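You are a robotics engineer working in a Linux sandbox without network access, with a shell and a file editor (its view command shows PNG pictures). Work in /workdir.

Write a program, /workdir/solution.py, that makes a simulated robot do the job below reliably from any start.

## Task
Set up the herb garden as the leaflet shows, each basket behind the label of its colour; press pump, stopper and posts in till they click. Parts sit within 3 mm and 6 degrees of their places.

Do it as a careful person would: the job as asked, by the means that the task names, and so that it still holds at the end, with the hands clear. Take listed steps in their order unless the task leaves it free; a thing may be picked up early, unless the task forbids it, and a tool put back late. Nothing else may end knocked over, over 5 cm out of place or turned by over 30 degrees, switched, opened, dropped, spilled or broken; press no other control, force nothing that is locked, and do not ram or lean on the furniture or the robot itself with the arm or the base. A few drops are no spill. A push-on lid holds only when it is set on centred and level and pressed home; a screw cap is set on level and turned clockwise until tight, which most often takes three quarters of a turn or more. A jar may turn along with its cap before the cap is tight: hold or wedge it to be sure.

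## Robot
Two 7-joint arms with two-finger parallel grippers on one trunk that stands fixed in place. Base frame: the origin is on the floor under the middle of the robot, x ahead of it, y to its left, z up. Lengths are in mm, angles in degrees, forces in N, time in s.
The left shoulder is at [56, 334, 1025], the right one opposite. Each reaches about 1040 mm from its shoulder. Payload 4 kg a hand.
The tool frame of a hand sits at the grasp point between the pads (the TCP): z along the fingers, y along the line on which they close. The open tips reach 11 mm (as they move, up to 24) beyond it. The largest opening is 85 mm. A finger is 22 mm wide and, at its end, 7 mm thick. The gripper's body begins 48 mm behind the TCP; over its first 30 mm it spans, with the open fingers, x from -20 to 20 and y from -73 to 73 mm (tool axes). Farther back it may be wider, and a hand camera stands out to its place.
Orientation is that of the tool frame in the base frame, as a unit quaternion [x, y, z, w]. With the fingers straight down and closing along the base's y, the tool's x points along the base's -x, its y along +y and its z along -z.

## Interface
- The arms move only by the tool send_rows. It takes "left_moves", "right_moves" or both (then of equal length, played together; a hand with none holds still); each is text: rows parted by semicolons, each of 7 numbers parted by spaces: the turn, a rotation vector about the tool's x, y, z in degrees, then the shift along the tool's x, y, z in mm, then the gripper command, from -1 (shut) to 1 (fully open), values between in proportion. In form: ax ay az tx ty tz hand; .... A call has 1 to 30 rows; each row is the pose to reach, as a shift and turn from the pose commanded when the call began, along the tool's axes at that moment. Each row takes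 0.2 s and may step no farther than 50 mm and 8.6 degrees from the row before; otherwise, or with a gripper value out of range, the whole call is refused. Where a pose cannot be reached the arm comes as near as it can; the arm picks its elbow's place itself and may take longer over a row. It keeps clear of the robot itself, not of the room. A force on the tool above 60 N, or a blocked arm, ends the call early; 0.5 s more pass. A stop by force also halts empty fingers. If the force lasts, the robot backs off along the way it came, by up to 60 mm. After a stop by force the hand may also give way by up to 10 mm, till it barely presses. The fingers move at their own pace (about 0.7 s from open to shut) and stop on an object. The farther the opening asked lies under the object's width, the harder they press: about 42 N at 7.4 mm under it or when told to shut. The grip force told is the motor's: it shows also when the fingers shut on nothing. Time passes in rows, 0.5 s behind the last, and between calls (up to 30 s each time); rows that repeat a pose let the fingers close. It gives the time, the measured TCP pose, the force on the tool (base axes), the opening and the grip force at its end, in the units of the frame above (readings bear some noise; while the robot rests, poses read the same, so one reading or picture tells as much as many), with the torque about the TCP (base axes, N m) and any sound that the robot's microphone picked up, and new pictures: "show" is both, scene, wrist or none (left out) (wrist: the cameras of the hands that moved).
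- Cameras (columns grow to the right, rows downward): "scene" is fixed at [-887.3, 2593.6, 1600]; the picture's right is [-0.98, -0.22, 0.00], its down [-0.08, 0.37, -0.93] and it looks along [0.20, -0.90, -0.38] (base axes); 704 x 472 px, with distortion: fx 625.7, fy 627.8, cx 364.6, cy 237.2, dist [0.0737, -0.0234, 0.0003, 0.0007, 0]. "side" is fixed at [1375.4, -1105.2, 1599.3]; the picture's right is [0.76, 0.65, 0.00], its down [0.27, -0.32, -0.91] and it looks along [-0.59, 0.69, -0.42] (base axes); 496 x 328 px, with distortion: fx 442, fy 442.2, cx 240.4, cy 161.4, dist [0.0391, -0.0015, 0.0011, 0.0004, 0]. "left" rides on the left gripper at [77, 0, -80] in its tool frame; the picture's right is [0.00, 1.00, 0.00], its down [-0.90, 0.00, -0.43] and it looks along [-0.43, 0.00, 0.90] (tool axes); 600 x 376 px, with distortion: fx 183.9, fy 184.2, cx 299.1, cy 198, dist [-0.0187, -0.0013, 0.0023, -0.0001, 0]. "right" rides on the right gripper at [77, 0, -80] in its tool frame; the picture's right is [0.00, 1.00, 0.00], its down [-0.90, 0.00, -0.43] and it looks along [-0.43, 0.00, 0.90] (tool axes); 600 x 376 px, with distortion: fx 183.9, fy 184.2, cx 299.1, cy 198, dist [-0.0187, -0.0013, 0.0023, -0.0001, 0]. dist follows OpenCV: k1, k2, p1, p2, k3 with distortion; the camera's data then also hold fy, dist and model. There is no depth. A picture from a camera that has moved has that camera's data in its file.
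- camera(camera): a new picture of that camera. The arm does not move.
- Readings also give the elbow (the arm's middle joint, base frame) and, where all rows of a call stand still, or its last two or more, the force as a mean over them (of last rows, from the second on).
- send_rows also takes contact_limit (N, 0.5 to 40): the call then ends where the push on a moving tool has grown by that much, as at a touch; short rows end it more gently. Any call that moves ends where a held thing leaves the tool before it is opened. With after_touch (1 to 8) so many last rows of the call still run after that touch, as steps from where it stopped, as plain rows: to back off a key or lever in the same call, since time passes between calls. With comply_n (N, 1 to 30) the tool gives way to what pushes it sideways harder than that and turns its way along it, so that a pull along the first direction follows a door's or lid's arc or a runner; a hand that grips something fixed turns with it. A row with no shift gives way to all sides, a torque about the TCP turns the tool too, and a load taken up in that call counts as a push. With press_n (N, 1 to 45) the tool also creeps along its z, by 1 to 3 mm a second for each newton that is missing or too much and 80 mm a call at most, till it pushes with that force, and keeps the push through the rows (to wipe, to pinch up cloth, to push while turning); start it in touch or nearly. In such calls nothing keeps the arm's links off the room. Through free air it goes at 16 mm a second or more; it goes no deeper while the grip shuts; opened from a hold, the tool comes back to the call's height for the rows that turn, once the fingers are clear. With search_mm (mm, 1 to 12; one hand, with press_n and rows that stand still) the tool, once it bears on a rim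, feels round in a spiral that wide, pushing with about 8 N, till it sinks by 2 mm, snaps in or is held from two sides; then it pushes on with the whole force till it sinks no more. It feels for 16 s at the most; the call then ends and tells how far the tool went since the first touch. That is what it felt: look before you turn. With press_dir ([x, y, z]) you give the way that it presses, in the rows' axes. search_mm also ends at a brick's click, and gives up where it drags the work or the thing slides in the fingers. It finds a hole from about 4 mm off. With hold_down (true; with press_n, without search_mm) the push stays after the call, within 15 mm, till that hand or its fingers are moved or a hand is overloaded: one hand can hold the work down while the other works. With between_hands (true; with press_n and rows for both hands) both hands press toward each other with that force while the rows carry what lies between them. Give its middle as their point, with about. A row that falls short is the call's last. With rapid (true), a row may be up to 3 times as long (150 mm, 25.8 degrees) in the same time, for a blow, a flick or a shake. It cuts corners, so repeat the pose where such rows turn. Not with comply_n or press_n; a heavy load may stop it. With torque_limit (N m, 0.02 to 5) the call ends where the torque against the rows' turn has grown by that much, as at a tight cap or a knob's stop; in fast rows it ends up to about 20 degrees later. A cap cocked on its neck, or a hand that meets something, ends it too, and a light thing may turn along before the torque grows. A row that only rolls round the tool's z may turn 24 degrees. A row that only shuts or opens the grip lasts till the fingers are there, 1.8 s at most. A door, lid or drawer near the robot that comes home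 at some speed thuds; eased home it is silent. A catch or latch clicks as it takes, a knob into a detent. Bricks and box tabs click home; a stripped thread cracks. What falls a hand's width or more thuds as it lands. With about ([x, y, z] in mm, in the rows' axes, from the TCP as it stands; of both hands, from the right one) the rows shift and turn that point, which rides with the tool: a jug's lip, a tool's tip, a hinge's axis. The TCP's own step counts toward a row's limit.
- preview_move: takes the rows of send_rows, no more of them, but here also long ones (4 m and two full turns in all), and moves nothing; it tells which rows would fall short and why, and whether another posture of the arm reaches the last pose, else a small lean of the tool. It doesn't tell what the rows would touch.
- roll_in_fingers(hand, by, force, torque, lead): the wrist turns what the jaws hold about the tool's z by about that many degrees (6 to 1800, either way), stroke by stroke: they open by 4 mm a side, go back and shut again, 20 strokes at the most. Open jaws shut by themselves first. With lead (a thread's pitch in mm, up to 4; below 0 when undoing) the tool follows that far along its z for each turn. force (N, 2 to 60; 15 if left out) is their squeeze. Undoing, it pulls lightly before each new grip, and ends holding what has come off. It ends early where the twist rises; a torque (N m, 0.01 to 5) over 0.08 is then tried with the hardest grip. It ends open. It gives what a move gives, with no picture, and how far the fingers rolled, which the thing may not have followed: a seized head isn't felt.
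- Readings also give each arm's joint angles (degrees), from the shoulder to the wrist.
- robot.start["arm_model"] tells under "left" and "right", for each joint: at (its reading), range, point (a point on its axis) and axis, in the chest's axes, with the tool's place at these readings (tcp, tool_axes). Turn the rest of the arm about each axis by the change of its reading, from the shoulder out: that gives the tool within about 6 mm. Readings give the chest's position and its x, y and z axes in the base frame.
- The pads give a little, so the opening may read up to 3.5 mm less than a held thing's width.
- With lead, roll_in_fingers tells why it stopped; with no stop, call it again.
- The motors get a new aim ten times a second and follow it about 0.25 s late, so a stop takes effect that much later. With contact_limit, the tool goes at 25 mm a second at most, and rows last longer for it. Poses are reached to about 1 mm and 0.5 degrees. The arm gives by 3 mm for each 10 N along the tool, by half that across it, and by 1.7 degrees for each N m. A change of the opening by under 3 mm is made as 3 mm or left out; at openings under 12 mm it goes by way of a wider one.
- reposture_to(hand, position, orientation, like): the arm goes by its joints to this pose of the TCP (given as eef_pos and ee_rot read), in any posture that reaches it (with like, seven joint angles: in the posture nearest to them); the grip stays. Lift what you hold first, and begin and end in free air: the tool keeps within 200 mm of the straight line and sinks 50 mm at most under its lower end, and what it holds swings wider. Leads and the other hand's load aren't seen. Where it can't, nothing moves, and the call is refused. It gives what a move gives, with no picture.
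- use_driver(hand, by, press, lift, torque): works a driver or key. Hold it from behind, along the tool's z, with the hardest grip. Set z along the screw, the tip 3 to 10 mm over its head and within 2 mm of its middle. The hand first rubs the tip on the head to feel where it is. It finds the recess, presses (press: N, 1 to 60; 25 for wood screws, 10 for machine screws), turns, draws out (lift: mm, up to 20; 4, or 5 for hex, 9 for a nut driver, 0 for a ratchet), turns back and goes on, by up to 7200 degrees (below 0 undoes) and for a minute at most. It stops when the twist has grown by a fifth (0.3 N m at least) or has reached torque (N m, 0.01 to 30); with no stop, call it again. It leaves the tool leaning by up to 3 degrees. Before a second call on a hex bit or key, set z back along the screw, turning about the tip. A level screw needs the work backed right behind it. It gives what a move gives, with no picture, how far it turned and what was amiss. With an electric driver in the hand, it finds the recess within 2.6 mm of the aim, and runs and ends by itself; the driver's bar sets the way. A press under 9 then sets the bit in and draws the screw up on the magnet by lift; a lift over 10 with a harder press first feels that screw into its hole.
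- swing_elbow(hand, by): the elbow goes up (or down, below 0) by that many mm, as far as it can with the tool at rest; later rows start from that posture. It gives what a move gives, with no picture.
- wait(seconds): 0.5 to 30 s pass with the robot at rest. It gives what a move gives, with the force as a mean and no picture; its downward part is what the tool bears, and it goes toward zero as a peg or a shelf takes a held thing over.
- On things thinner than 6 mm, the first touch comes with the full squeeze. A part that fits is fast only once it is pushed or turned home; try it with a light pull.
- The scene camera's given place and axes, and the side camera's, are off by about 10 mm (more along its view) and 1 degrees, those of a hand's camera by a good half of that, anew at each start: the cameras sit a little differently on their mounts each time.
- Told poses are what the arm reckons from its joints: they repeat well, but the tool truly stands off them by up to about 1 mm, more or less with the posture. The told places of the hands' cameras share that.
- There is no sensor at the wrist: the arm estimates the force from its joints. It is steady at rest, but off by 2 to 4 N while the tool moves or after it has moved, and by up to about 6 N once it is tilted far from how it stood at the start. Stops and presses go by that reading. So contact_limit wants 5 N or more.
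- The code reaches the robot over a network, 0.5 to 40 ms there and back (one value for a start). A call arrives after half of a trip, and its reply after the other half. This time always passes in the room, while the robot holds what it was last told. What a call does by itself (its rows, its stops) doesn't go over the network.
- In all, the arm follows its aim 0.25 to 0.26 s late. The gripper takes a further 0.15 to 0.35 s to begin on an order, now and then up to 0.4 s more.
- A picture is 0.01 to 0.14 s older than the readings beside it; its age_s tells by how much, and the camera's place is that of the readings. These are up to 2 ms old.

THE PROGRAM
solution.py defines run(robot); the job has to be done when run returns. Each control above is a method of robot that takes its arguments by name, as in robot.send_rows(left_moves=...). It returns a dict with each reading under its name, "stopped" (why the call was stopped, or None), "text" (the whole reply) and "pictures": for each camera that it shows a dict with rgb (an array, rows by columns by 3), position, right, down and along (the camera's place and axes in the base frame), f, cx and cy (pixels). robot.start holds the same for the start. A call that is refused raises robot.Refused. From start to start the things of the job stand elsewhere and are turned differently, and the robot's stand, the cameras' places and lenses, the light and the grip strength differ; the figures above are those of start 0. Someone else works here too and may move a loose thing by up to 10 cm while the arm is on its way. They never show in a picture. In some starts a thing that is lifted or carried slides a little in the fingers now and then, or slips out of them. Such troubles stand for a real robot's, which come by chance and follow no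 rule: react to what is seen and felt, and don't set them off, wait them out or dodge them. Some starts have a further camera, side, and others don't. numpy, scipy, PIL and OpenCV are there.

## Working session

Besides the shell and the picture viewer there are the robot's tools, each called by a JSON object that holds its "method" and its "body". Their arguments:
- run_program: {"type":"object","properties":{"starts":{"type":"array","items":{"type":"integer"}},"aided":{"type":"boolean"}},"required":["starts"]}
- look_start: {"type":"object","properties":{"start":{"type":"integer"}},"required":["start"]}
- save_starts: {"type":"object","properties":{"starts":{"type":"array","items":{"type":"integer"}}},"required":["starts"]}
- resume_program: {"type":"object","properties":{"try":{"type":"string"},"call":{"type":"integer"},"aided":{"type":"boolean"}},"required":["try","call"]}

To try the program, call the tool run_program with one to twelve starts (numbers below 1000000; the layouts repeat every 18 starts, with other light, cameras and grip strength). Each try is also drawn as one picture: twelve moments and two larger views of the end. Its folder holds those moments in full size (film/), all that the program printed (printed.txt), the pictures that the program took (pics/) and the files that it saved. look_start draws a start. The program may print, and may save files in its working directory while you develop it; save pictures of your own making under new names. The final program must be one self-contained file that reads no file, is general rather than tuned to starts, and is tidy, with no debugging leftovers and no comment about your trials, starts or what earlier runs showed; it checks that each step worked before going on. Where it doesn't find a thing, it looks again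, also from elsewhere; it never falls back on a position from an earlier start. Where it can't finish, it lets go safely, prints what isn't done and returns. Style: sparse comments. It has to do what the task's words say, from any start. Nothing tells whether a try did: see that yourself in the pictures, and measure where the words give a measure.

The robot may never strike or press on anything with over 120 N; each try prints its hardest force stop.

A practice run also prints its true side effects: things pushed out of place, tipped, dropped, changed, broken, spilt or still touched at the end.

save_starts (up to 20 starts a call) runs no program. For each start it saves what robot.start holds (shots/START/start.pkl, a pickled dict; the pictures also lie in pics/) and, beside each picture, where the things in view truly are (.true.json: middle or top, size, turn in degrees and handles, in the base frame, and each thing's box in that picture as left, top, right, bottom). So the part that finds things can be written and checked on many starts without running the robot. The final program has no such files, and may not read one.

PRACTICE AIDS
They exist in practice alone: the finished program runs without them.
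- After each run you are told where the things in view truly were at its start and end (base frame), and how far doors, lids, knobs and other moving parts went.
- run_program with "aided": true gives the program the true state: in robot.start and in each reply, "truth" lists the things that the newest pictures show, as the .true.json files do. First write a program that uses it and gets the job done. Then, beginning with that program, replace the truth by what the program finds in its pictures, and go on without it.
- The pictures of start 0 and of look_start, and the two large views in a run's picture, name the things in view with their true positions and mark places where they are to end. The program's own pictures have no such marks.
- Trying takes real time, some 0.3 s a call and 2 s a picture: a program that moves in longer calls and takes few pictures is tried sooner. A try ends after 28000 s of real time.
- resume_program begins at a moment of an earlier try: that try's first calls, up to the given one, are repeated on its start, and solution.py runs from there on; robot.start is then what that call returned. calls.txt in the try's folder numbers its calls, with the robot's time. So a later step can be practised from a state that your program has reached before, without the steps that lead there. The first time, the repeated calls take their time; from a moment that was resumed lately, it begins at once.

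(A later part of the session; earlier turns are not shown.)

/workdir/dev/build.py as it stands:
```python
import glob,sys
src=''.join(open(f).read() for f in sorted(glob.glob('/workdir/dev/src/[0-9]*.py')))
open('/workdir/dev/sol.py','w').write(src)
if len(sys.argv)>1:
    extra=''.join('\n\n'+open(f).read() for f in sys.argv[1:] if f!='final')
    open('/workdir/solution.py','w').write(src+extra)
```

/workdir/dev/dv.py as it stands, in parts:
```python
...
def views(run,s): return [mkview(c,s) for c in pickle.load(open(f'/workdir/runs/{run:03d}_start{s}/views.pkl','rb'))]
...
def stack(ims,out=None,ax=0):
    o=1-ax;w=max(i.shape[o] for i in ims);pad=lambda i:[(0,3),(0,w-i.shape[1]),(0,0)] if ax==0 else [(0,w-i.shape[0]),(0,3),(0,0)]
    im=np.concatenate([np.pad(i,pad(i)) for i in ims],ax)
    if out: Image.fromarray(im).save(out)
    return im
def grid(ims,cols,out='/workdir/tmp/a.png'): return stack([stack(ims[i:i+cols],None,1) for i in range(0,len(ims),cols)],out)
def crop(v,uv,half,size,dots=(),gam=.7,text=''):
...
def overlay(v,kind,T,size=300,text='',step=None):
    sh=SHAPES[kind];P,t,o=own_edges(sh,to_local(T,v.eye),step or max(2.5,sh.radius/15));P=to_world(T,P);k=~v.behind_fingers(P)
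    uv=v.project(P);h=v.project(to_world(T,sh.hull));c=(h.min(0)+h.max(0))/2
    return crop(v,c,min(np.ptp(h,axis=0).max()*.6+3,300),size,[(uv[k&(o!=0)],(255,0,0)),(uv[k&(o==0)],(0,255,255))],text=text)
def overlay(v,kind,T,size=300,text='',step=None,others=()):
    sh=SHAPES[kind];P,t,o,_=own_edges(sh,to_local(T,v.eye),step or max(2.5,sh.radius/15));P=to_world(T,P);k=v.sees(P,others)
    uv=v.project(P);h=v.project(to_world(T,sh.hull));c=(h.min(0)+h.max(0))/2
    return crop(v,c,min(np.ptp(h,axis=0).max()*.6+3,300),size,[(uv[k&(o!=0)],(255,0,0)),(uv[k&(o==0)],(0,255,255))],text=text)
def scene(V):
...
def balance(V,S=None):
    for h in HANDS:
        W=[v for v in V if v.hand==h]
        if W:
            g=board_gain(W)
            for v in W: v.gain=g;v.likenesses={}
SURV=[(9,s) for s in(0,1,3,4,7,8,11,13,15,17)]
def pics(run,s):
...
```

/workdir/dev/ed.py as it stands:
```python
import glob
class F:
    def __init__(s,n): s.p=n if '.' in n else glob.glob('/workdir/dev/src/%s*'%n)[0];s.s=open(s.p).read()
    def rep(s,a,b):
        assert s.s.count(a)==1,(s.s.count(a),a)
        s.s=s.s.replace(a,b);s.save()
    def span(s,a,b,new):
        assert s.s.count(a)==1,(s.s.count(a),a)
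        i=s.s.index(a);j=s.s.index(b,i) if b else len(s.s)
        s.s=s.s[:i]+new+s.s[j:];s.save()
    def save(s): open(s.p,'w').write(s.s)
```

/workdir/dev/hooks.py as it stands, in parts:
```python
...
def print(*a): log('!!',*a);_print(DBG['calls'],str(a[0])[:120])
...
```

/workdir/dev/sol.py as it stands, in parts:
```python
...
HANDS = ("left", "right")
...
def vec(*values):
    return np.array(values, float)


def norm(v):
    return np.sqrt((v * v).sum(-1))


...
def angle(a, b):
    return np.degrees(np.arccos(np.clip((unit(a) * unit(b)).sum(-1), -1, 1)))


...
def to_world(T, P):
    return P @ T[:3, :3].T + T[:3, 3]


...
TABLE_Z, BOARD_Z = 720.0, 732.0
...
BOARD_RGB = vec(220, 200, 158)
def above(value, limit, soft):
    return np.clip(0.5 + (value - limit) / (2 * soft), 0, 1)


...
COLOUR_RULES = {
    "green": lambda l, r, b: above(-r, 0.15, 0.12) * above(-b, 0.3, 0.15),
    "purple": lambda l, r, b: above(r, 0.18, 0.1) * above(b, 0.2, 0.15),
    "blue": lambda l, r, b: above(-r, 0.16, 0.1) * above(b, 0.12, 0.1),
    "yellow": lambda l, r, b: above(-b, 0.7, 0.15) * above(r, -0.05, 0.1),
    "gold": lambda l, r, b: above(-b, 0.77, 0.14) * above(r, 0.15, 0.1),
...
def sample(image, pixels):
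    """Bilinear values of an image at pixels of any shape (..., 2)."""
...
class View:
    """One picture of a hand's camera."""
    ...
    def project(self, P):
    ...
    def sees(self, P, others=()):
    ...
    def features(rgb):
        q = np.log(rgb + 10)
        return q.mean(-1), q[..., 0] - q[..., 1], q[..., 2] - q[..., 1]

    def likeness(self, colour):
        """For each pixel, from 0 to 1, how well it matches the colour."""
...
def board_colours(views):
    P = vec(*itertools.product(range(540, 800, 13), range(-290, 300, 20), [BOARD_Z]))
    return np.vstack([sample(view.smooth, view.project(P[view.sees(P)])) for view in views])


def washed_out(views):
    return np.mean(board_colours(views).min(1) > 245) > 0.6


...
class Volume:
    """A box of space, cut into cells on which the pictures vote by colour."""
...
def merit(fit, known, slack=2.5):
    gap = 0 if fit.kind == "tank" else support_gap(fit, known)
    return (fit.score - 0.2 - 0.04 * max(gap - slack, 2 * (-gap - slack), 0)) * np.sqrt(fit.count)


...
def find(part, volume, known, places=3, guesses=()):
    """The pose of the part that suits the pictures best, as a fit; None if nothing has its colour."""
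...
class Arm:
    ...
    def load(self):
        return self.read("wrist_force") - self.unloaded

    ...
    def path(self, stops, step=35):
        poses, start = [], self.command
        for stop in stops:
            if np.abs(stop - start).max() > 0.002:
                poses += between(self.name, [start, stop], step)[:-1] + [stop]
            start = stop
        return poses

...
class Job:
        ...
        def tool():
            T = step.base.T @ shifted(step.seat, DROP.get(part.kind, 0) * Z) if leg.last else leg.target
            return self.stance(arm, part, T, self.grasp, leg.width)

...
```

View /workdir/runs/033_start74/film.png

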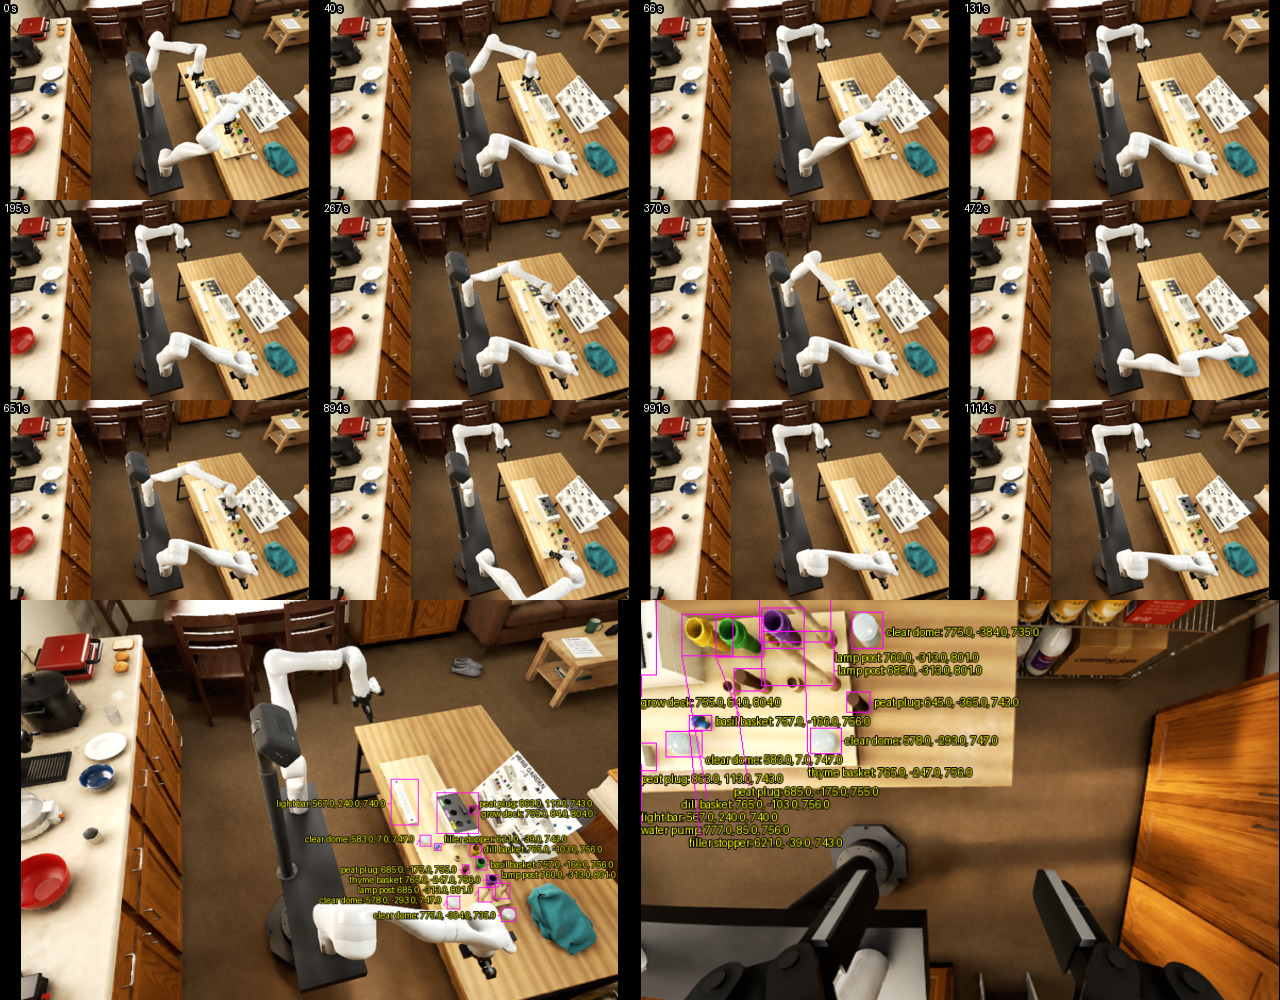

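```bash
cd /workdir/dev; cat > t_74.py <<'E'
from dv import *
V=pics(33,74)
print([(v.hand,v.gain) for v in (V[0],V[8])])
grid([V[i].rgb for i in (1,2,5,9,10,13)],2)
for h in HANDS:
    c=board_colours([v for v in V[:16] if v.hand==h]);print(h,np.percentile(c,[10,25,50,75,90],axis=0),np.mean(c.min(1)>245),np.mean(c.max(1)>250))
for p in V[-1].parts: print(p.name,p.centre,angle(p.T[:3,2],Z))
E
python t_74.py; sed -n '244,249p;512,517p' ../runs/033_start74/calls.txt | cut -c1-400
```

```text
[('left', array([0.9 , 0.91, 0.89])), ('right', array([0.87, 0.79, 0.75]))]
left [[179.42 152.67 106.48]
 [219.99 193.79 148.33]
 [238.44 215.01 171.87]
 [253.12 232.24 195.12]
 [254.57 245.81 218.28]] 0.013575701794753797 0.31960423377818686
right [[184.42 164.58 117.22]
 [234.52 215.09 167.55]
 [253.21 251.5  208.46]
 [254.4  254.17 232.79]
 [254.79 254.72 250.83]] 0.1372685185185185 0.6430555555555556
tank [755.17  85.15 765.25] 0.0
board [671.17  85.19 735.  ] 0.0
deck [756.08  84.6  805.25] 0.0
bar [567.23 240.4  739.25] 0.0
green basket [ 756.9  -165.28  756.86] 0.0
purple basket [ 764.94 -246.09  756.53] 0.0
yellow basket [ 764.84 -102.27  756.94] 0.0
pump [778.67  85.14 756.75] 0.0
stopper [621.52 -38.4  743.32] 117.49943361730153
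plug [ 644.94 -363.96  743.84] 0.0
plug [ 684.87 -174.09  756.31] 0.0
plug [862.75 113.06 745.03] 0.0
post [ 684.77 -312.05  801.52] 0.0
post [ 759.71 -312.31  801.74] 0.0
244 344.2 s camera
245 345.6 s send_rows
246 346.9 s send_rows
247 348.3 s send_rows
248 349.3 s send_rows
249 350.1 s send_rows
512 674.1 s camera
513 675.5 s send_rows
514 676.9 s send_rows
515 678.2 s send_rows
516 679.3 s send_rows
517 680.0 s send_rows
```

View /workdir/tmp/a.png

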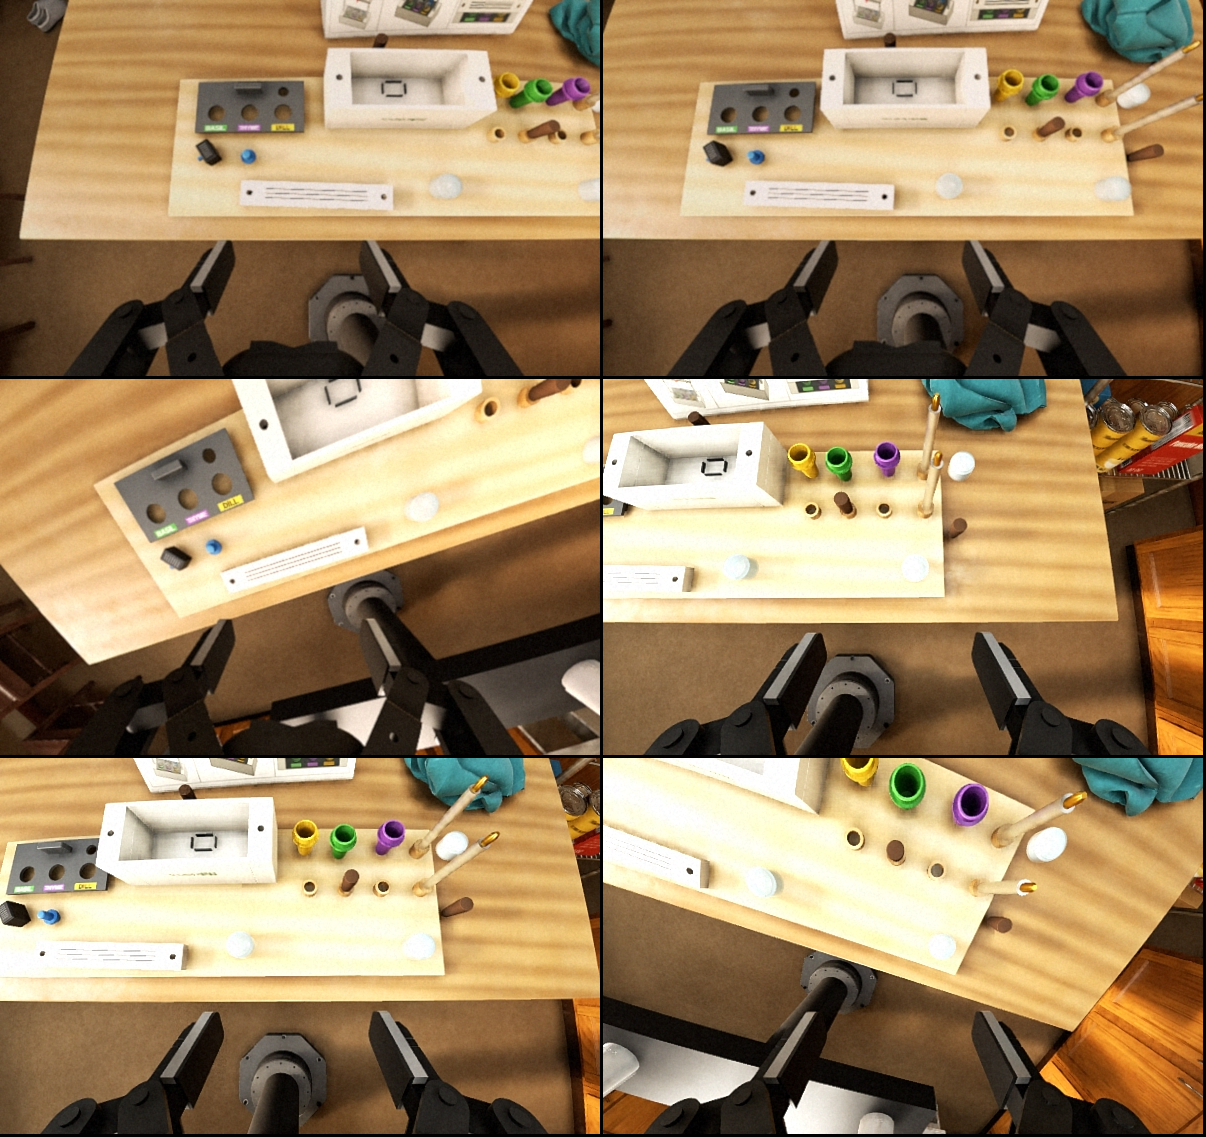

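```bash
cd /workdir/dev; cat > t_74.py <<'E'
from dv import *
V=pics(33,74)
pump=[p for p in V[50].parts if p.kind=='pump'][0]
ims=[overlay(V[i],'pump',pump.T,300) for i in (48,49,50)]+[overlay(V[124],'stopper',V[124].held.T,300)]
stack([stack(ims,None,1),stack([V[55].rgb,V[125].rgb],None,1),stack([V[111].rgb,V[112].rgb],None,1)],'/workdir/tmp/a.png')
for i in (54,55,124,125): print(i,V[i].tool[:3,3],V[i].tool[:3,2],V[i].held.centre)
E
python t_74.py
```

```text
54 [577.88  -5.8  793.58] [ 0.3  -0.17 -0.94] [578.4   -5.45 774.6 ]
55 [577.97  -5.76 794.32] [ 0.4  -0.23 -0.89] [579.23  -5.54 774.54]
124 [782.47  20.61 854.8 ] [ 0.3  -0.17 -0.94] [784.16  19.78 828.7 ]
125 [579.62  -7.13 799.3 ] [ 0.23 -0.13 -0.97] [578.25  -6.35 768.32]
```

View /workdir/tmp/a.png

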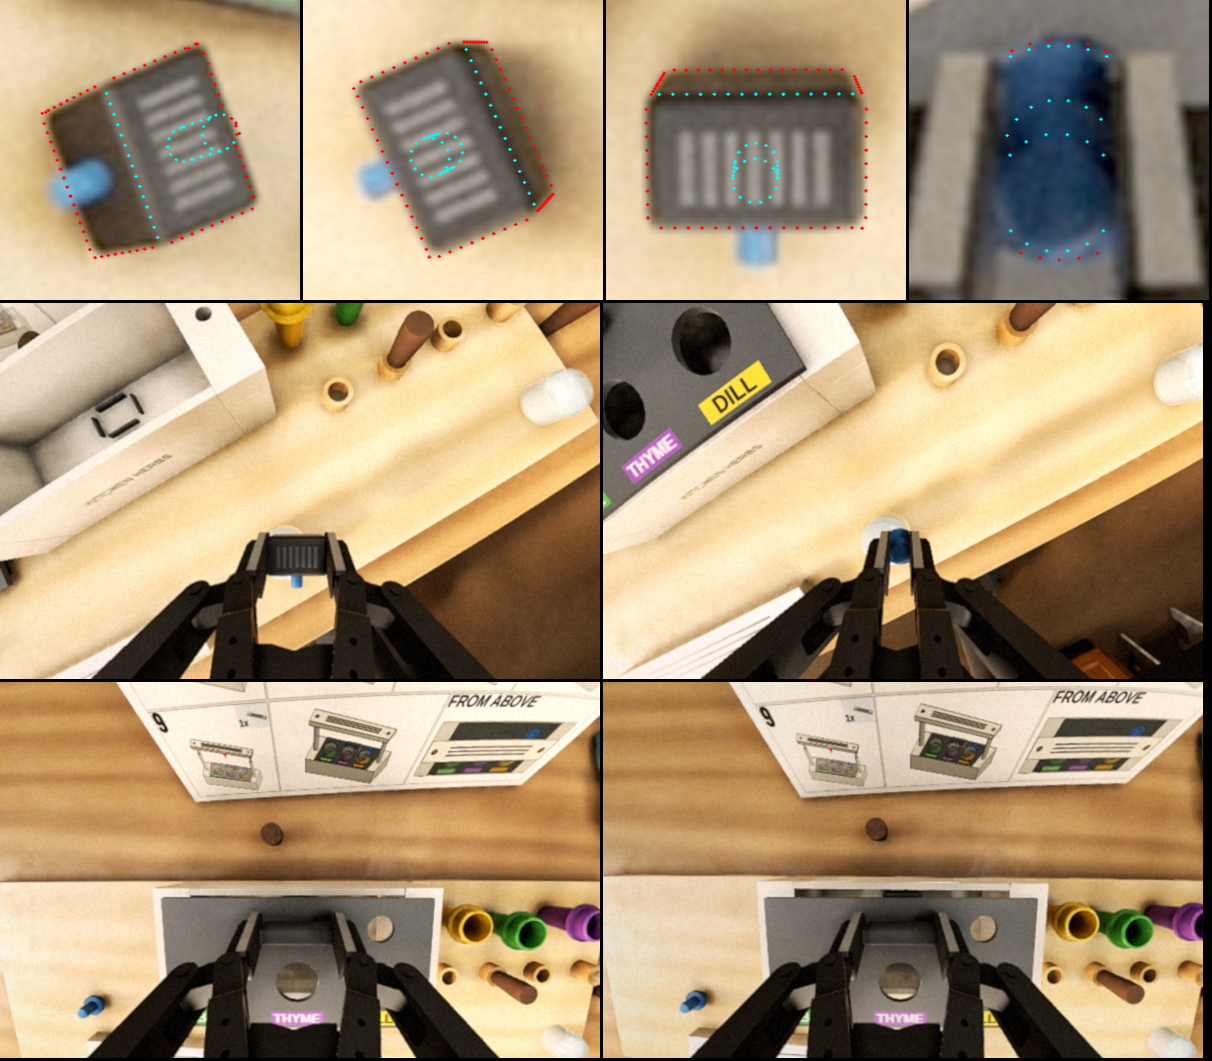

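```bash
cd /workdir/dev; cat > t_74.py <<'E'
from dv import *
V=pics(33,74)
pump=[p for p in V[48].parts if p.kind=='pump'][0];others=[p for p in V[48].parts if p is not pump]
_r=sol.refine
def r2(*a,**k):
    f=_r(*a,**k);print('  ',len(a[1]),f.centre,f.T[:3,2],'%.2f/%d m %.2f'%(f.score,f.count,merit(f,others)));return f
sol.refine=r2
vs=V[48:50]+sorted(V[32:48],key=lambda v:norm(v.eye-pump.centre))[:4]
f=find(pump,Volume(vs,pump.centre-50,pump.centre+50),others,1,[pump.T])
ims=[]
for v in vs:
    uv=v.project(pump.centre);ims.append(crop(v,uv,30,200,gam=1))
    w=View.__new__(View);w.rgb=(np.dstack([v.likeness('black'),0*v.likeness('black'),v.likeness('blue')])*255).astype(np.uint8);ims.append(crop(w,uv,30,200,gam=1))
grid(ims,6)
E
python t_74.py
```

```text
   3 [645.06 436.41 748.83] [-0.04  0.01  1.  ] 0.45/232 m 3.83
   3 [648.05 432.   744.62] [ 0.54 -0.84  0.03] 0.39/219 m 2.74
   3 [642.59 440.14 743.82] [-0.54  0.84 -0.04] 0.50/193 m 4.16
   3 [644.98 436.35 748.83] [-0.05  0.01  1.  ] 0.45/229 m 3.83
   3 [644.63 434.9  741.18] [-0.85 -0.52  0.09] 0.36/200 m -0.74
   3 [654.06 438.56 743.97] [ 0.89  0.44 -0.11] 0.28/180 m -2.63
   3 [646.3  442.05 741.39] [ 0.2   0.97 -0.13] 0.15/174 m -3.26
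   3 [649.72 442.37 742.61] [ 0.21  0.98 -0.05] 0.20/183 m -3.73
   3 [641.17 435.47 741.17] [-1.   -0.09 -0.01] 0.22/215 m -1.14
   3 [644.06 427.95 743.03] [ 0.51 -0.86 -0.01] 0.26/195 m -1.15
   3 [646.81 441.75 738.79] [-0.56  0.83 -0.06] 0.41/183 m -0.11
   3 [641.7  440.6  743.42] [-0.03  0.03  1.  ] 0.18/237 m -4.63
   3 [645.27 432.17 743.38] [-0.16 -0.99  0.05] 0.20/226 m -1.51
   3 [647.53 438.61 737.45] [ 0.94 -0.34  0.01] 0.16/204 m -4.55
   3 [658.76 437.01 742.21] [0.87 0.47 0.14] 0.24/167 m -3.13
   3 [647.16 429.41 752.17] [-0.33 -0.94 -0.06] 0.22/200 m 0.29
   6 [642.78 440.05 743.57] [-0.55  0.83 -0.03] 0.52/373 m 6.26
   6 [642.6  440.19 743.74] [-0.55  0.84 -0.  ] 0.52/377 m 6.24
   6 [645.03 436.32 749.25] [-0.07  0.07  1.  ] 0.48/449 m 5.93
   6 [645.34 435.93 749.41] [ 0. -0.  1.] 0.47/450 m 5.69
   6 [648.13 431.73 743.73] [ 0.55 -0.83  0.04] 0.42/404 m 4.49
   6 [647.93 432.03 743.5 ] [ 0.55 -0.83  0.  ] 0.41/389 m 4.19
   6 [646.42 442.4  737.6 ] [-0.58  0.81 -0.  ] 0.41/341 m 0.44
   6 [648.4  444.14 736.36] [-0.56  0.83  0.  ] 0.43/325 m 2.51
```

View /workdir/tmp/a.png

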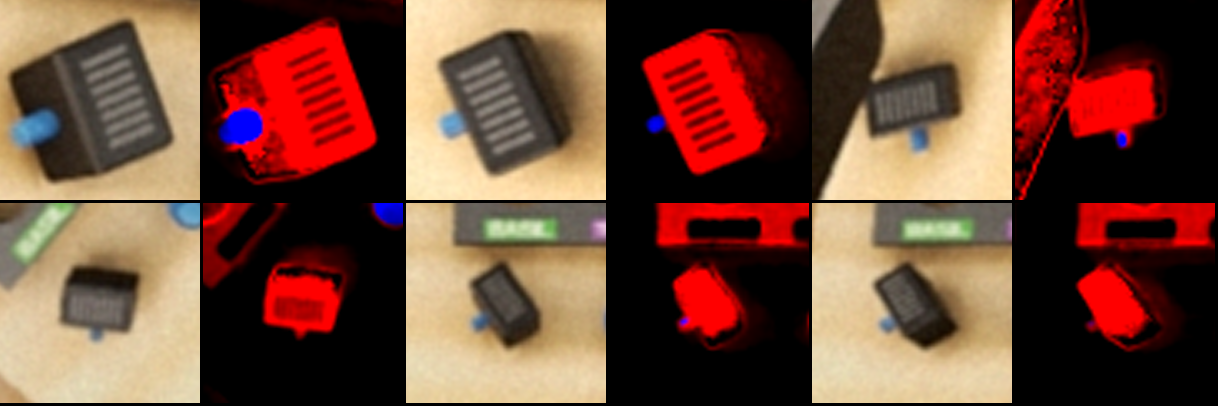

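```bash
cd /workdir/dev; ls ../runs/*/pics.pkl | sed 's/.*runs.//;s/.pics.pkl//' | tr '\n' ' '; cat > mksurv.py <<'E'
from dv import *
os.makedirs('/workdir/tmp/surv',exist_ok=True)
def save(name,V):
    pickle.dump([dict(rgb=v.rgb,f=v.focal[0],fy=v.focal[1],cx=v.middle[0],cy=v.middle[1],dist=v.lens,tool=v.tool,camera=v.camera,position=v.eye,right=v.camera[:3,0],down=v.camera[:3,1],along=v.camera[:3,2],hand=v.hand,width=v.opening,truth=v.truth) for v in V],open(f'/workdir/tmp/surv/{name}.pkl','wb'))
for r,s in SURV:
    if not os.path.exists(f'/workdir/tmp/surv/{s}.pkl'): save(s,views(r,s))
for f in sorted(glob.glob('/workdir/runs/*/pics.pkl'))[::-1]:
    r,s=map(int,re.findall(r'(\d+)_start(\d+)',f)[0])
    if r<29 or os.path.exists(f'/workdir/tmp/surv/{s}.pkl'): continue
    V=pics(r,s)[:16]
    if len(V)==16 and V[0].truth and V[0].tag=='look': save(s,V)
print(os.listdir('/workdir/tmp/surv'))
E
python mksurv.py; cat >> dv.py <<'E'
def surv(s):
    out=[]
    for c in pickle.load(open(f'/workdir/tmp/surv/{s}.pkl','rb')):
        v=View(c,c['hand'],c['width']);v.tool,v.camera,v.truth=c['tool'],c['camera'],c['truth'];out.append(v)
    balance(out)
    for h in HANDS:
        b=washed_out([v for v in out if v.hand==h])
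        for v in out:
            if v.hand==h: v.blind=b
    return out
ALL=sorted(int(f[:-4]) for f in os.listdir('/workdir/tmp/surv'))
E
cat > t_clear.py <<'E'
from dv import *
def gain2(views):
    rgb = board_colours(views)
    _, red, blue = View.features(rgb)
    rgb = rgb[(np.abs(red - 0.12) < 0.2) & (np.abs(blue + 0.3) < 0.24)]
    clear=rgb[rgb.max(1)<248]
    clear=clear[clear.sum(1)>=np.percentile(clear.sum(1),25)]
    tint=np.median(clear/clear[:,2:],axis=0)
    return BOARD_RGB/(tint*np.median(rgb[rgb[:,2]>=np.percentile(rgb[:,2],25),2])),len(clear)
for s in ALL:
    V=surv(s);S=scene(V)
    for h in HANDS:
        W=[v for v in V if v.hand==h];g0=W[0].gain
        if W[0].blind: continue
        g,n=gain2(W);D=[]
        for v in W:
            for p in S:
                if p.kind=='dome':
                    P=p.centre+vec(*itertools.product((-12,-6,0,6,12),(-12,-6,0,6,12),(0,)));D.append(sample(v.smooth,v.project(P[v.sees(P,[o for o in S if o is not p and o.kind!='board'])])))
        D=np.vstack(D);B=board_colours(W)
        l,r,b=View.features(D*g);q=lambda x:np.percentile(x,[10,50,90])
        print(s,h[0],g0,g,n,'clipG %.2f'%np.mean(B[:,1]>250),'r',q(r),'b',q(b),'like %.2f %.2f'%tuple(COLOUR_RULES['clear'](*View.features(D*k)).mean() for k in (g0,g)),'board %.2f %.2f'%tuple(COLOUR_RULES['clear'](*View.features(B*k)).mean() for k in (g0,g)))
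E
python t_clear.py
```

```text
017_start0 023_start0 025_start1 025_start3 025_start7 025_start8 029_start24 029_start31 029_start35 029_start7 030_start35 031_start11 031_start12 031_start15 031_start16 031_start2 031_start5 031_start9 032_start12 032_start15 032_start28 032_start31 033_start23 033_start27 033_start28 033_start34 033_start47 033_start74 ['28.pkl', '2.pkl', '23.pkl', '31.pkl', '11.pkl', '24.pkl', '13.pkl', '15.pkl', '74.pkl', '7.pkl', '12.pkl', '0.pkl', '4.pkl', '17.pkl', '27.pkl', '8.pkl', '9.pkl', '1.pkl', '34.pkl', '35.pkl', '16.pkl', '5.pkl', '3.pkl', '47.pkl']
0 l [1.01 1.01 0.98] [1.01 1.   0.98] 2524 clipG 0.00 r [-0.05 -0.03 -0.02] b [-0.03 -0.02 -0.01] like 1.00 1.00 board 0.17 0.18
0 r [0.96 0.93 0.88] [0.96 0.93 0.88] 2689 clipG 0.00 r [-0.04 -0.01 -0.01] b [-0.06 -0.05 -0.04] like 1.00 1.00 board 0.11 0.11
1 l [0.89 0.91 0.89] [0.87 0.89 0.89] 1582 clipG 0.09 r [-0.07 -0.05 -0.04] b [0.   0.01 0.03] like 1.00 1.00 board 0.23 0.26
1 r [0.91 0.89 0.81] [0.9  0.87 0.81] 1895 clipG 0.09 r [-0.07 -0.04 -0.02] b [-0.04 -0.02 -0.  ] like 1.00 1.00 board 0.14 0.16
2 l [0.91 0.96 0.99] [0.87 0.93 0.99] 1881 clipG 0.06 r [-0.09 -0.06 -0.05] b [0.02 0.03 0.05] like 1.00 1.00 board 0.26 0.29
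2 r [0.97 0.95 0.92] [0.94 0.94 0.92] 2250 clipG 0.04 r [-0.08 -0.05 -0.03] b [-0.03 -0.02 -0.  ] like 1.00 1.00 board 0.15 0.18
3 l [0.98 0.98 0.93] [0.98 0.97 0.93] 2333 clipG 0.01 r [-0.05 -0.03 -0.02] b [-0.04 -0.02 -0.01] like 1.00 1.00 board 0.15 0.14
3 r [0.9  0.88 0.83] [0.88 0.87 0.83] 1792 clipG 0.07 r [-0.04 -0.02 -0.01] b [-0.05 -0.04 -0.03] like 1.00 1.00 board 0.12 0.14
4 l [0.87 0.83 0.85] [0.8  0.8  0.85] 1270 clipG 0.30 r [-0.11 -0.07 -0.04] b [0.04 0.06 0.07] like 0.98 0.99 board 0.16 0.34
4 r [0.87 0.87 0.84] [0.79 0.82 0.84] 1336 clipG 0.14 r [-0.07 -0.04 -0.04] b [0.01 0.02 0.04] like 1.00 1.00 board 0.17 0.33
5 l [0.93 0.93 0.97] [0.91 0.92 0.97] 2329 clipG 0.07 r [-0.07 -0.04 -0.03] b [0.01 0.03 0.05] like 0.99 0.99 board 0.21 0.22
5 r [1.01 1.01 1.  ] [0.99 0.99 1.  ] 2474 clipG 0.01 r [-0.05 -0.02 -0.01] b [-0.04 -0.02 -0.  ] like 1.00 1.00 board 0.19 0.20
7 l [0.87 0.92 1.04] [0.8  0.87 1.04] 1320 clipG 0.09 r [-0.09 -0.06 -0.05] b [0.07 0.09 0.12] like 1.00 1.00 board 0.21 0.30
7 r [1.  1.  1.1] [1.01 1.   1.1 ] 2696 clipG 0.01 r [-0.06 -0.04 -0.03] b [0.   0.03 0.05] like 1.00 1.00 board 0.15 0.14
8 l [0.94 0.94 0.95] [0.93 0.93 0.95] 2267 clipG 0.04 r [-0.07 -0.04 -0.03] b [0.   0.02 0.04] like 1.00 1.00 board 0.19 0.18
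8 r [1.   1.01 1.01] [1.   1.01 1.01] 2479 clipG 0.00 r [-0.06 -0.03 -0.02] b [-0.03 -0.01  0.01] like 1.00 1.00 board 0.15 0.15
9 l [0.9  0.83 0.79] [0.88 0.82 0.79] 1677 clipG 0.23 r [-0.05 -0.04  0.01] b [-0.04 -0.02  0.  ] like 0.93 0.94 board 0.10 0.12
9 r [0.89 0.89 0.87] [0.86 0.87 0.87] 1776 clipG 0.04 r [-0.05 -0.02 -0.01] b [-0.04 -0.03 -0.02] like 1.00 1.00 board 0.10 0.14
11 l [1.12 1.04 0.97] [1.12 1.04 0.97] 2070 clipG 0.00 r [-0.08 -0.06 -0.03] b [-0.02 -0.    0.01] like 1.00 1.00 board 0.17 0.17
11 r [0.98 0.98 0.95] [0.96 0.97 0.95] 2086 clipG 0.03 r [-0.07 -0.05 -0.03] b [-0.03 -0.01  0.  ] like 0.99 0.99 board 0.17 0.18
12 r [0.97 0.94 0.89] [0.97 0.94 0.89] 2356 clipG 0.01 r [-0.03 -0.01  0.01] b [-0.07 -0.06 -0.04] like 0.98 0.98 board 0.11 0.11
13 l [1.01 0.99 0.95] [1.01 0.99 0.95] 2300 clipG 0.01 r [-0.1  -0.06 -0.05] b [-0.01  0.    0.02] like 1.00 1.00 board 0.20 0.21
13 r [0.91 0.91 0.85] [0.86 0.88 0.85] 1950 clipG 0.03 r [-0.08 -0.05 -0.03] b [-0.04 -0.03 -0.01] like 1.00 1.00 board 0.13 0.20
15 l [1.16 1.13 1.18] [1.14 1.12 1.18] 2722 clipG 0.00 r [-0.05 -0.03 -0.02] b [0.01 0.02 0.04] like 1.00 1.00 board 0.20 0.21
15 r [0.9  0.91 0.92] [0.86 0.88 0.92] 1793 clipG 0.12 r [-0.06 -0.04 -0.03] b [-0.    0.01  0.04] like 1.00 1.00 board 0.22 0.27
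16 l [0.92 0.91 0.9 ] [0.92 0.91 0.9 ] 2036 clipG 0.06 r [-0.06 -0.04 -0.  ] b [-0.07 -0.02 -0.  ] like 0.96 0.97 board 0.18 0.19
16 r [0.87 0.85 0.81] [0.82 0.83 0.81] 1246 clipG 0.13 r [-0.05 -0.03 -0.02] b [-0.04 -0.03 -0.01] like 0.99 1.00 board 0.13 0.22
17 l [0.88 0.91 0.94] [0.84 0.89 0.94] 1714 clipG 0.04 r [-0.07 -0.05 -0.03] b [0.01 0.03 0.04] like 1.00 1.00 board 0.16 0.21
17 r [0.86 0.84 0.83] [0.78 0.8  0.83] 1115 clipG 0.15 r [-0.07 -0.05 -0.02] b [0.01 0.03 0.05] like 0.94 1.00 board 0.14 0.34
23 l [0.87 0.9  0.92] [0.82 0.87 0.92] 1280 clipG 0.10 r [-0.06 -0.04 -0.03] b [-0.01  0.01  0.02] like 1.00 1.00 board 0.20 0.27
23 r [0.94 0.95 0.96] [0.94 0.95 0.96] 2517 clipG 0.03 r [-0.04 -0.02 -0.01] b [-0.04 -0.02 -0.01] like 1.00 1.00 board 0.17 0.17
24 l [0.98 0.97 0.96] [0.96 0.96 0.96] 2557 clipG 0.01 r [-0.05 -0.04 -0.02] b [-0.04 -0.03 -0.02] like 1.00 1.00 board 0.14 0.16
24 r [1.   0.95 0.9 ] [1.   0.95 0.9 ] 2583 clipG 0.00 r [-0.04 -0.02 -0.01] b [-0.06 -0.05 -0.04] like 1.00 1.00 board 0.14 0.14
27 l [0.95 0.97 1.01] [0.94 0.96 1.  ] 2693 clipG 0.01 r [-0.06 -0.04 -0.02] b [-0.01  0.01  0.03] like 1.00 1.00 board 0.14 0.14
27 r [0.94 0.95 0.96] [0.93 0.95 0.96] 2521 clipG 0.01 r [-0.05 -0.02 -0.02] b [-0.03 -0.01  0.  ] like 1.00 1.00 board 0.10 0.11
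28 l [0.86 0.82 0.79] [0.74 0.76 0.79] 643 clipG 0.33 r [-0.1  -0.07 -0.04] b [0.03 0.04 0.05] like 0.84 1.00 board 0.12 0.50
28 r [0.87 0.85 0.81] [0.82 0.81 0.81] 1290 clipG 0.23 r [-0.08 -0.05 -0.03] b [-0.02 -0.01  0.01] like 0.99 1.00 board 0.19 0.31
31 l [0.91 0.93 0.92] [0.89 0.91 0.92] 2215 clipG 0.01 r [-0.06 -0.03 -0.02] b [-0.03 -0.02 -0.01] like 1.00 1.00 board 0.17 0.18
31 r [0.87 0.87 0.8 ] [0.85 0.85 0.8 ] 1450 clipG 0.11 r [-0.05 -0.02 -0.01] b [-0.05 -0.04 -0.02] like 1.00 1.00 board 0.16 0.20
34 l [0.98 1.   0.98] [0.97 1.   0.98] 2518 clipG 0.00 r [-0.08 -0.06 -0.03] b [-0.02 -0.    0.01] like 1.00 1.00 board 0.16 0.17
34 r [0.92 0.88 0.82] [0.91 0.87 0.82] 2122 clipG 0.06 r [-0.06 -0.04 -0.02] b [-0.04 -0.03 -0.01] like 1.00 1.00 board 0.11 0.12
35 l [0.91 0.89 0.84] [0.89 0.88 0.84] 1820 clipG 0.12 r [-0.04 -0.02 -0.01] b [-0.07 -0.05 -0.04] like 0.98 1.00 board 0.12 0.16
35 r [0.87 0.82 0.76] [0.82 0.79 0.76] 1096 clipG 0.24 r [-0.05 -0.02  0.01] b [-0.05 -0.04 -0.03] like 0.92 0.97 board 0.10 0.21
47 l [1.05 1.02 1.06] [1.04 1.02 1.06] 2282 clipG 0.02 r [-0.09 -0.07 -0.03] b [-0.01  0.04  0.05] like 0.99 0.99 board 0.20 0.20
47 r [1.06 1.06 1.1 ] [1.06 1.06 1.1 ] 2536 clipG 0.00 r [-0.1  -0.06 -0.04] b [0.02 0.04 0.05] like 0.99 0.99 board 0.20 0.20
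74 l [0.9  0.91 0.89] [0.88 0.9  0.89] 1818 clipG 0.06 r [-0.01  0.01  0.02] b [-0.07 -0.06 -0.04] like 0.79 0.87 board 0.14 0.17
74 r [0.87 0.79 0.75] [0.71 0.71 0.75] 768 clipG 0.53 r [-0.05 -0.02 -0.  ] b [0.02 0.05 0.05] like 0.18 1.00 board 0.00 0.59
```

```bash
cd /workdir/dev; python - <<'E'
from ed import F
f=F('40')
f.span('    def likeness(self, colour):','def board_colours','''    def balanced(self):
        """The picture in the usual light. A clipped colour that may be the board's is taken for that."""
        rgb = self.smooth * np.float32(self.gain)
        level = rgb[..., 2:] / np.float32(BOARD_RGB[2])
        clipped = (self.smooth > 250) & (self.smooth[..., 2:] < 246) & (level < 1.25)
        return np.maximum(rgb, clipped * level * np.float32(BOARD_RGB))

    def likeness(self, colour):
        """For each pixel, from 0 to 1, how well it matches the colour."""
        if colour not in COLOUR_RULES:
            return np.ones((1, 1), np.float32)
        if colour not in self.likenesses:
            self.likenesses = dict(list(self.likenesses.items())[-1:])
            self.likenesses[colour] = np.float32(COLOUR_RULES[colour](*self.features(self.balanced())))
        return self.likenesses[colour]


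''')
f.span('    if len(rgb) < 50:\n        return np.ones(3)',None,'''    unclipped = rgb[rgb.max(1) < 248]
    if len(unclipped) < 50:
        return np.ones(3)
    lit, unclipped = (some[some[:, 2] >= np.percentile(some[:, 2], 25)] for some in (rgb, unclipped))
    return BOARD_RGB / np.median(unclipped / unclipped[:, 2:], axis=0) / np.median(lit[:, 2])
''')
E
cat > t_clear.py <<'E'
from dv import *
rules={'old':COLOUR_RULES['clear'],'new':lambda l, r, b: above(l, 4.85, 0.2) * above(-np.abs(b - 0.04), -0.19, 0.06) * above(-np.abs(r + 0.07), -0.13, 0.04)}
for s in ALL:
    V=surv(s);S=scene(V)
    for h in HANDS:
        W=[v for v in V if v.hand==h]
        if W[0].blind: continue
        D=[];B=[];T=[]
        for v in W:
            im=v.balanced();O=[o for o in S if o.kind!='board']
            for p in S:
                if p.kind=='dome':
                    P=p.centre+vec(*itertools.product((-12,-6,0,6,12),(-12,-6,0,6,12),(0,)));D.append(sample(im,v.project(P[v.sees(P,[o for o in O if o is not p])])))
                if p.kind=='tank':
                    P=to_world(p.T,vec(*itertools.product(range(-45,46,10),(-130,-108,108,130),(65,))));T.append(sample(im,v.project(P[v.sees(P,[o for o in O if o is not p])])))
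            P = vec(*itertools.product(range(540, 800, 13), range(-290, 300, 20), [BOARD_Z]));B.append(sample(im,v.project(P[v.sees(P,O)])))
        D,B,T=(View.features(np.vstack(x)) for x in (D,B,T))
        print(s,h[0],W[0].gain,*['%s %.2f %.3f'%(n,r(*D).mean(),r(*B).mean()) for n,r in rules.items()],'white %.2f %.3f'%(COLOUR_RULES['white'](*T).mean(),COLOUR_RULES['white'](*B).mean()))
E
python t_clear.py
```

```text
0 l [1.01 1.01 0.98] old 1.00 0.005 new 1.00 0.013 white 1.00 0.006
0 r [0.96 0.94 0.88] old 1.00 0.013 new 1.00 0.022 white 0.94 0.013
1 l [0.87 0.89 0.89] old 1.00 0.018 new 1.00 0.026 white 1.00 0.057
1 r [0.9  0.88 0.81] old 1.00 0.036 new 1.00 0.055 white 0.90 0.063
2 l [0.88 0.93 0.99] old 1.00 0.004 new 1.00 0.013 white 1.00 0.027
2 r [0.95 0.94 0.92] old 1.00 0.032 new 1.00 0.054 white 1.00 0.061
3 l [0.98 0.98 0.93] old 1.00 0.003 new 1.00 0.010 white 1.00 0.005
3 r [0.89 0.88 0.83] old 1.00 0.008 new 1.00 0.016 white 0.99 0.019
4 l [0.82 0.81 0.85] old 0.99 0.005 new 0.99 0.008 white 0.99 0.025
4 r [0.79 0.82 0.84] old 1.00 0.032 new 1.00 0.042 white 0.94 0.127
5 l [0.92 0.92 0.97] old 0.99 0.009 new 1.00 0.019 white 0.96 0.027
5 r [1. 1. 1.] old 1.00 0.023 new 1.00 0.037 white 1.00 0.034
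7 l [0.83 0.9  1.04] old 1.00 0.001 new 1.00 0.002 white 1.00 0.019
7 r [1.02 1.01 1.1 ] old 1.00 0.018 new 1.00 0.040 white 1.00 0.053
8 l [0.93 0.94 0.95] old 1.00 0.010 new 1.00 0.021 white 1.00 0.025
8 r [1.01 1.02 1.01] old 1.00 0.038 new 1.00 0.062 white 1.00 0.071
9 l [0.88 0.83 0.79] old 0.94 0.005 new 0.97 0.013 white 0.85 0.016
9 r [0.87 0.88 0.87] old 1.00 0.005 new 1.00 0.011 white 1.00 0.016
11 l [1.13 1.04 0.97] old 1.00 0.004 new 1.00 0.014 white 1.00 0.011
11 r [0.97 0.98 0.95] old 0.99 0.009 new 0.99 0.017 white 1.00 0.017
12 r [0.97 0.94 0.89] old 0.98 0.012 new 0.99 0.015 white 0.96 0.008
13 l [1.01 0.99 0.95] old 1.00 0.010 new 1.00 0.025 white 1.00 0.023
13 r [0.87 0.88 0.85] old 1.00 0.045 new 1.00 0.059 white 0.98 0.075
15 l [1.15 1.12 1.18] old 1.00 0.006 new 1.00 0.015 white 1.00 0.010
15 r [0.87 0.89 0.92] old 1.00 0.017 new 1.00 0.023 white 1.00 0.044
16 l [0.92 0.91 0.9 ] old 0.96 0.017 new 0.97 0.027 white 0.83 0.034
16 r [0.84 0.84 0.81] old 1.00 0.005 new 1.00 0.009 white 0.98 0.020
17 l [0.86 0.9  0.94] old 1.00 0.001 new 1.00 0.002 white 1.00 0.007
17 r [0.8  0.81 0.83] old 0.99 0.009 new 1.00 0.012 white 1.00 0.052
23 l [0.83 0.88 0.92] old 1.00 0.005 new 1.00 0.007 white 1.00 0.026
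23 r [0.95 0.96 0.96] old 1.00 0.010 new 1.00 0.020 white 1.00 0.014
24 l [0.97 0.97 0.96] old 1.00 0.001 new 1.00 0.006 white 0.99 0.002
24 r [1.01 0.95 0.9 ] old 1.00 0.008 new 1.00 0.018 white 0.95 0.014
27 l [0.95 0.97 1.  ] old 1.00 0.003 new 1.00 0.012 white 1.00 0.012
27 r [0.94 0.95 0.96] old 1.00 0.007 new 1.00 0.019 white 1.00 0.019
28 l [0.75 0.77 0.79] old 1.00 0.002 new 1.00 0.003 white 0.98 0.077
28 r [0.83 0.82 0.81] old 1.00 0.026 new 1.00 0.037 white 0.98 0.070
31 l [0.9  0.92 0.92] old 1.00 0.003 new 1.00 0.009 white 0.99 0.008
31 r [0.85 0.85 0.8 ] old 1.00 0.015 new 1.00 0.020 white 0.99 0.034
34 l [0.98 1.   0.98] old 1.00 0.005 new 1.00 0.013 white 1.00 0.009
34 r [0.91 0.87 0.82] old 1.00 0.005 new 1.00 0.013 white 1.00 0.013
35 l [0.89 0.88 0.84] old 1.00 0.004 new 1.00 0.007 white 0.98 0.006
35 r [0.82 0.79 0.76] old 0.98 0.009 new 1.00 0.014 white 1.00 0.032
47 l [1.05 1.03 1.06] old 0.99 0.005 new 0.99 0.016 white 1.00 0.022
47 r [1.07 1.06 1.1 ] old 0.99 0.008 new 0.99 0.020 white 1.00 0.023
74 l [0.89 0.9  0.89] old 0.83 0.004 new 0.98 0.003 white 0.97 0.001
74 r [0.71 0.72 0.75] old 0.98 0.038 new 0.98 0.041 white 1.00 0.106
```

```bash
cd /workdir; grep -h "SLID" runs/033*/log.txt | cut -c1-150; echo; cat dev/t_slide.py; grep -h -B0 "!!\|REFUSED\|NOT\|False" runs/033_start{23,27,47,34,28}/log.txt | cut -c1-200; grep -h "end cpu" runs/033*/log.txt
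```

```text
[447 p84 1046s]   inhand [ 0.6 -0.1 -1.5] [0.1 0.9 0. ] 0.56 SLID 0.70 TRUE[ 1.8 -1.6 -1. ] tilt 0/0
[482 p84 1173s]   inhand [-0.  -0.1 -0.8] [0.1 5.  0. ] 0.52 SLID 0.68 TRUE[ 1.7  0.1 -0.8] tilt 5/0
[534 p92 1340s]   inhand [-0.5  0.   0.5] [-0.  -2.5 -0. ] 0.27 SLID 0.57 TRUE[-0.9 -0.4 -2.1] tilt 4/0
[242 p55 616s]   inhand [-2.  -0.2  0.1] [ 0.  -6.9  0. ] 0.25 SLID 0.51 TRUE[-1.4 -0.1 -4.2] tilt 78/0
[509 p125 1099s]   inhand [-2.3  0.   4.4] [0.  4.7 0. ] 0.32 SLID 0.49 TRUE[ 1.  -0.6 -1. ] tilt 0/0

from dv import *
def firm(part,view,d=(0.7,0.3,0.1),t=(0.3,0.6,0.3),w=(1.3,.7)):
    ray,y=unit(part.centre-view.eye),view.tool[:3,1];ac=unit(np.cross(y,ray))
    return refine(part,[view],[],freedom(d,t,np.column_stack([ac,y,np.cross(ac,y)])),w)
R={}
for a in sys.argv[1:]:
  run,s=map(int,a.split(':'));V=pics(run,s)
  for i,v in enumerate(V):
    if v.tag!='aim_over' or (s==12 and v.hand=='left'): continue
    out=[]
    for fake in (0,5.5):
        p=v.held.at(shifted(v.held.T,fake*Z))
        F=[firm(p,v)]+[firm(p.at(shifted(p.T,-k*Z)),v,(1,.3,.7),(.5,2,.5),(2,1.3,.7)) for k in (0,3,6,9)]
        b=max(F[1:],key=lambda f:f.score)
        out.append((F[0].score,b.score,(b.centre-v.held.centre)[2],norm((b.centre-v.held.centre)[:2]),angle(b.T[:3,2],p.T[:3,2])))
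    R.setdefault(p.kind,[]).append((a,i,*out))
for k,L in R.items():
    print(k)
    for a,i,o,f in L: print('  %s p%d'%(a,i),'| %.2f>%.2f z%.1f xy%.1f t%.0f'%o,'| %.2f>%.2f z%.1f xy%.1f t%.0f'%f)
[56 p16 210s] stock [] [] steps left 15 {'left': (array([-0.3,  6.6, -1.1,  0.3, -0.1,  0.2]), array([0.9, 0.9, 0.9]), np.False_), 'right': (array([-1.1,  0.8, -0.8,  0.8, -0. ,  0.5]), array([0.9, 0.
--
[600 p116 1405s] !! The herb garden is set up.
--
[56 p16 205s] stock [] [] steps left 15 {'left': (array([-3.1,  2.2,  9.1, -0.4, -0.2,  0.5]), array([0.9, 1. , 1. ]), np.False_), 'right': (array([-2.7,  3.7, 10.4,  0. , -0.6,  0.1]), array([0.9, 0.
--
[90 p20 317s]    eased False [-3.2 -0.3  5.3] [766.3  35.6 773.6]
--
[572 p103 1352s]   CONFIRM bar False [ 3.1 -0.2 -0.2] mis 4.5 bar 0.81/1374 err[-1.1  1.4 -0.6] tilt 1/0 yaw -90.1/90
--
[632 p121 1453s] !! The herb garden is set up.
--
[56 p16 190s] stock [] [] steps left 15 {'left': (array([ 1.4, -2.7,  0.9, -0.1,  0.7, -0. ]), array([1. , 1. , 1.1]), np.False_), 'right': (array([-2.5,  0.5, -4.6,  0.6, -0.6,  0.2]), array([1.1, 1.
--
[98 p23 318s] !! pump: it has left the fingers
--
[713 p141 1591s] !! The herb garden is set up.
--
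[56 p16 199s] stock [] [] steps left 15 {'left': (array([ 2.5,  2.8,  0.2, -0.2, -0.2, -0.1]), array([1., 1., 1.]), np.False_), 'right': (array([ 0.8,  4.4, -0.1,  0. ,  0.4, -0.4]), array([0.9, 0.9, 
--
[89 p20 310s]    eased False [-2.2 -2.1  4.2] [763.9  85.4 771.6]
--
[113 p21 383s]    eased False [-1.  -1.8  1.8] [763.7  85.2 770.9]
--
[530 p91 1331s]    eased False [-0.7 -1.4  2.3] [749.6 198.1 892.2]
--
[661 p118 1632s] !! The herb garden is set up.
--
[56 p16 207s] stock [] [] steps left 15 {'left': (array([ 1.5, -3.2,  2.4, -0.3,  0.1, -0. ]), array([0.9, 0.8, 0.8]), np.False_), 'right': (array([-0.3, -1.4, -3.1, -0.6, -0.5, -0.1]), array([0.9, 0.
--
[362 p74 801s] !! dome: the dome is not where it was
--
[642 p132 1443s] !! The herb garden is set up.
[600 p116 1405s] end cpu 100 rss 489
[632 p121 1453s] end cpu 95 rss 357
[642 p132 1443s] end cpu 105 rss 359
[661 p118 1632s] end cpu 97 rss 358
[713 p141 1591s] end cpu 132 rss 416
[836 p222 1770s] end cpu 261 rss 533
```

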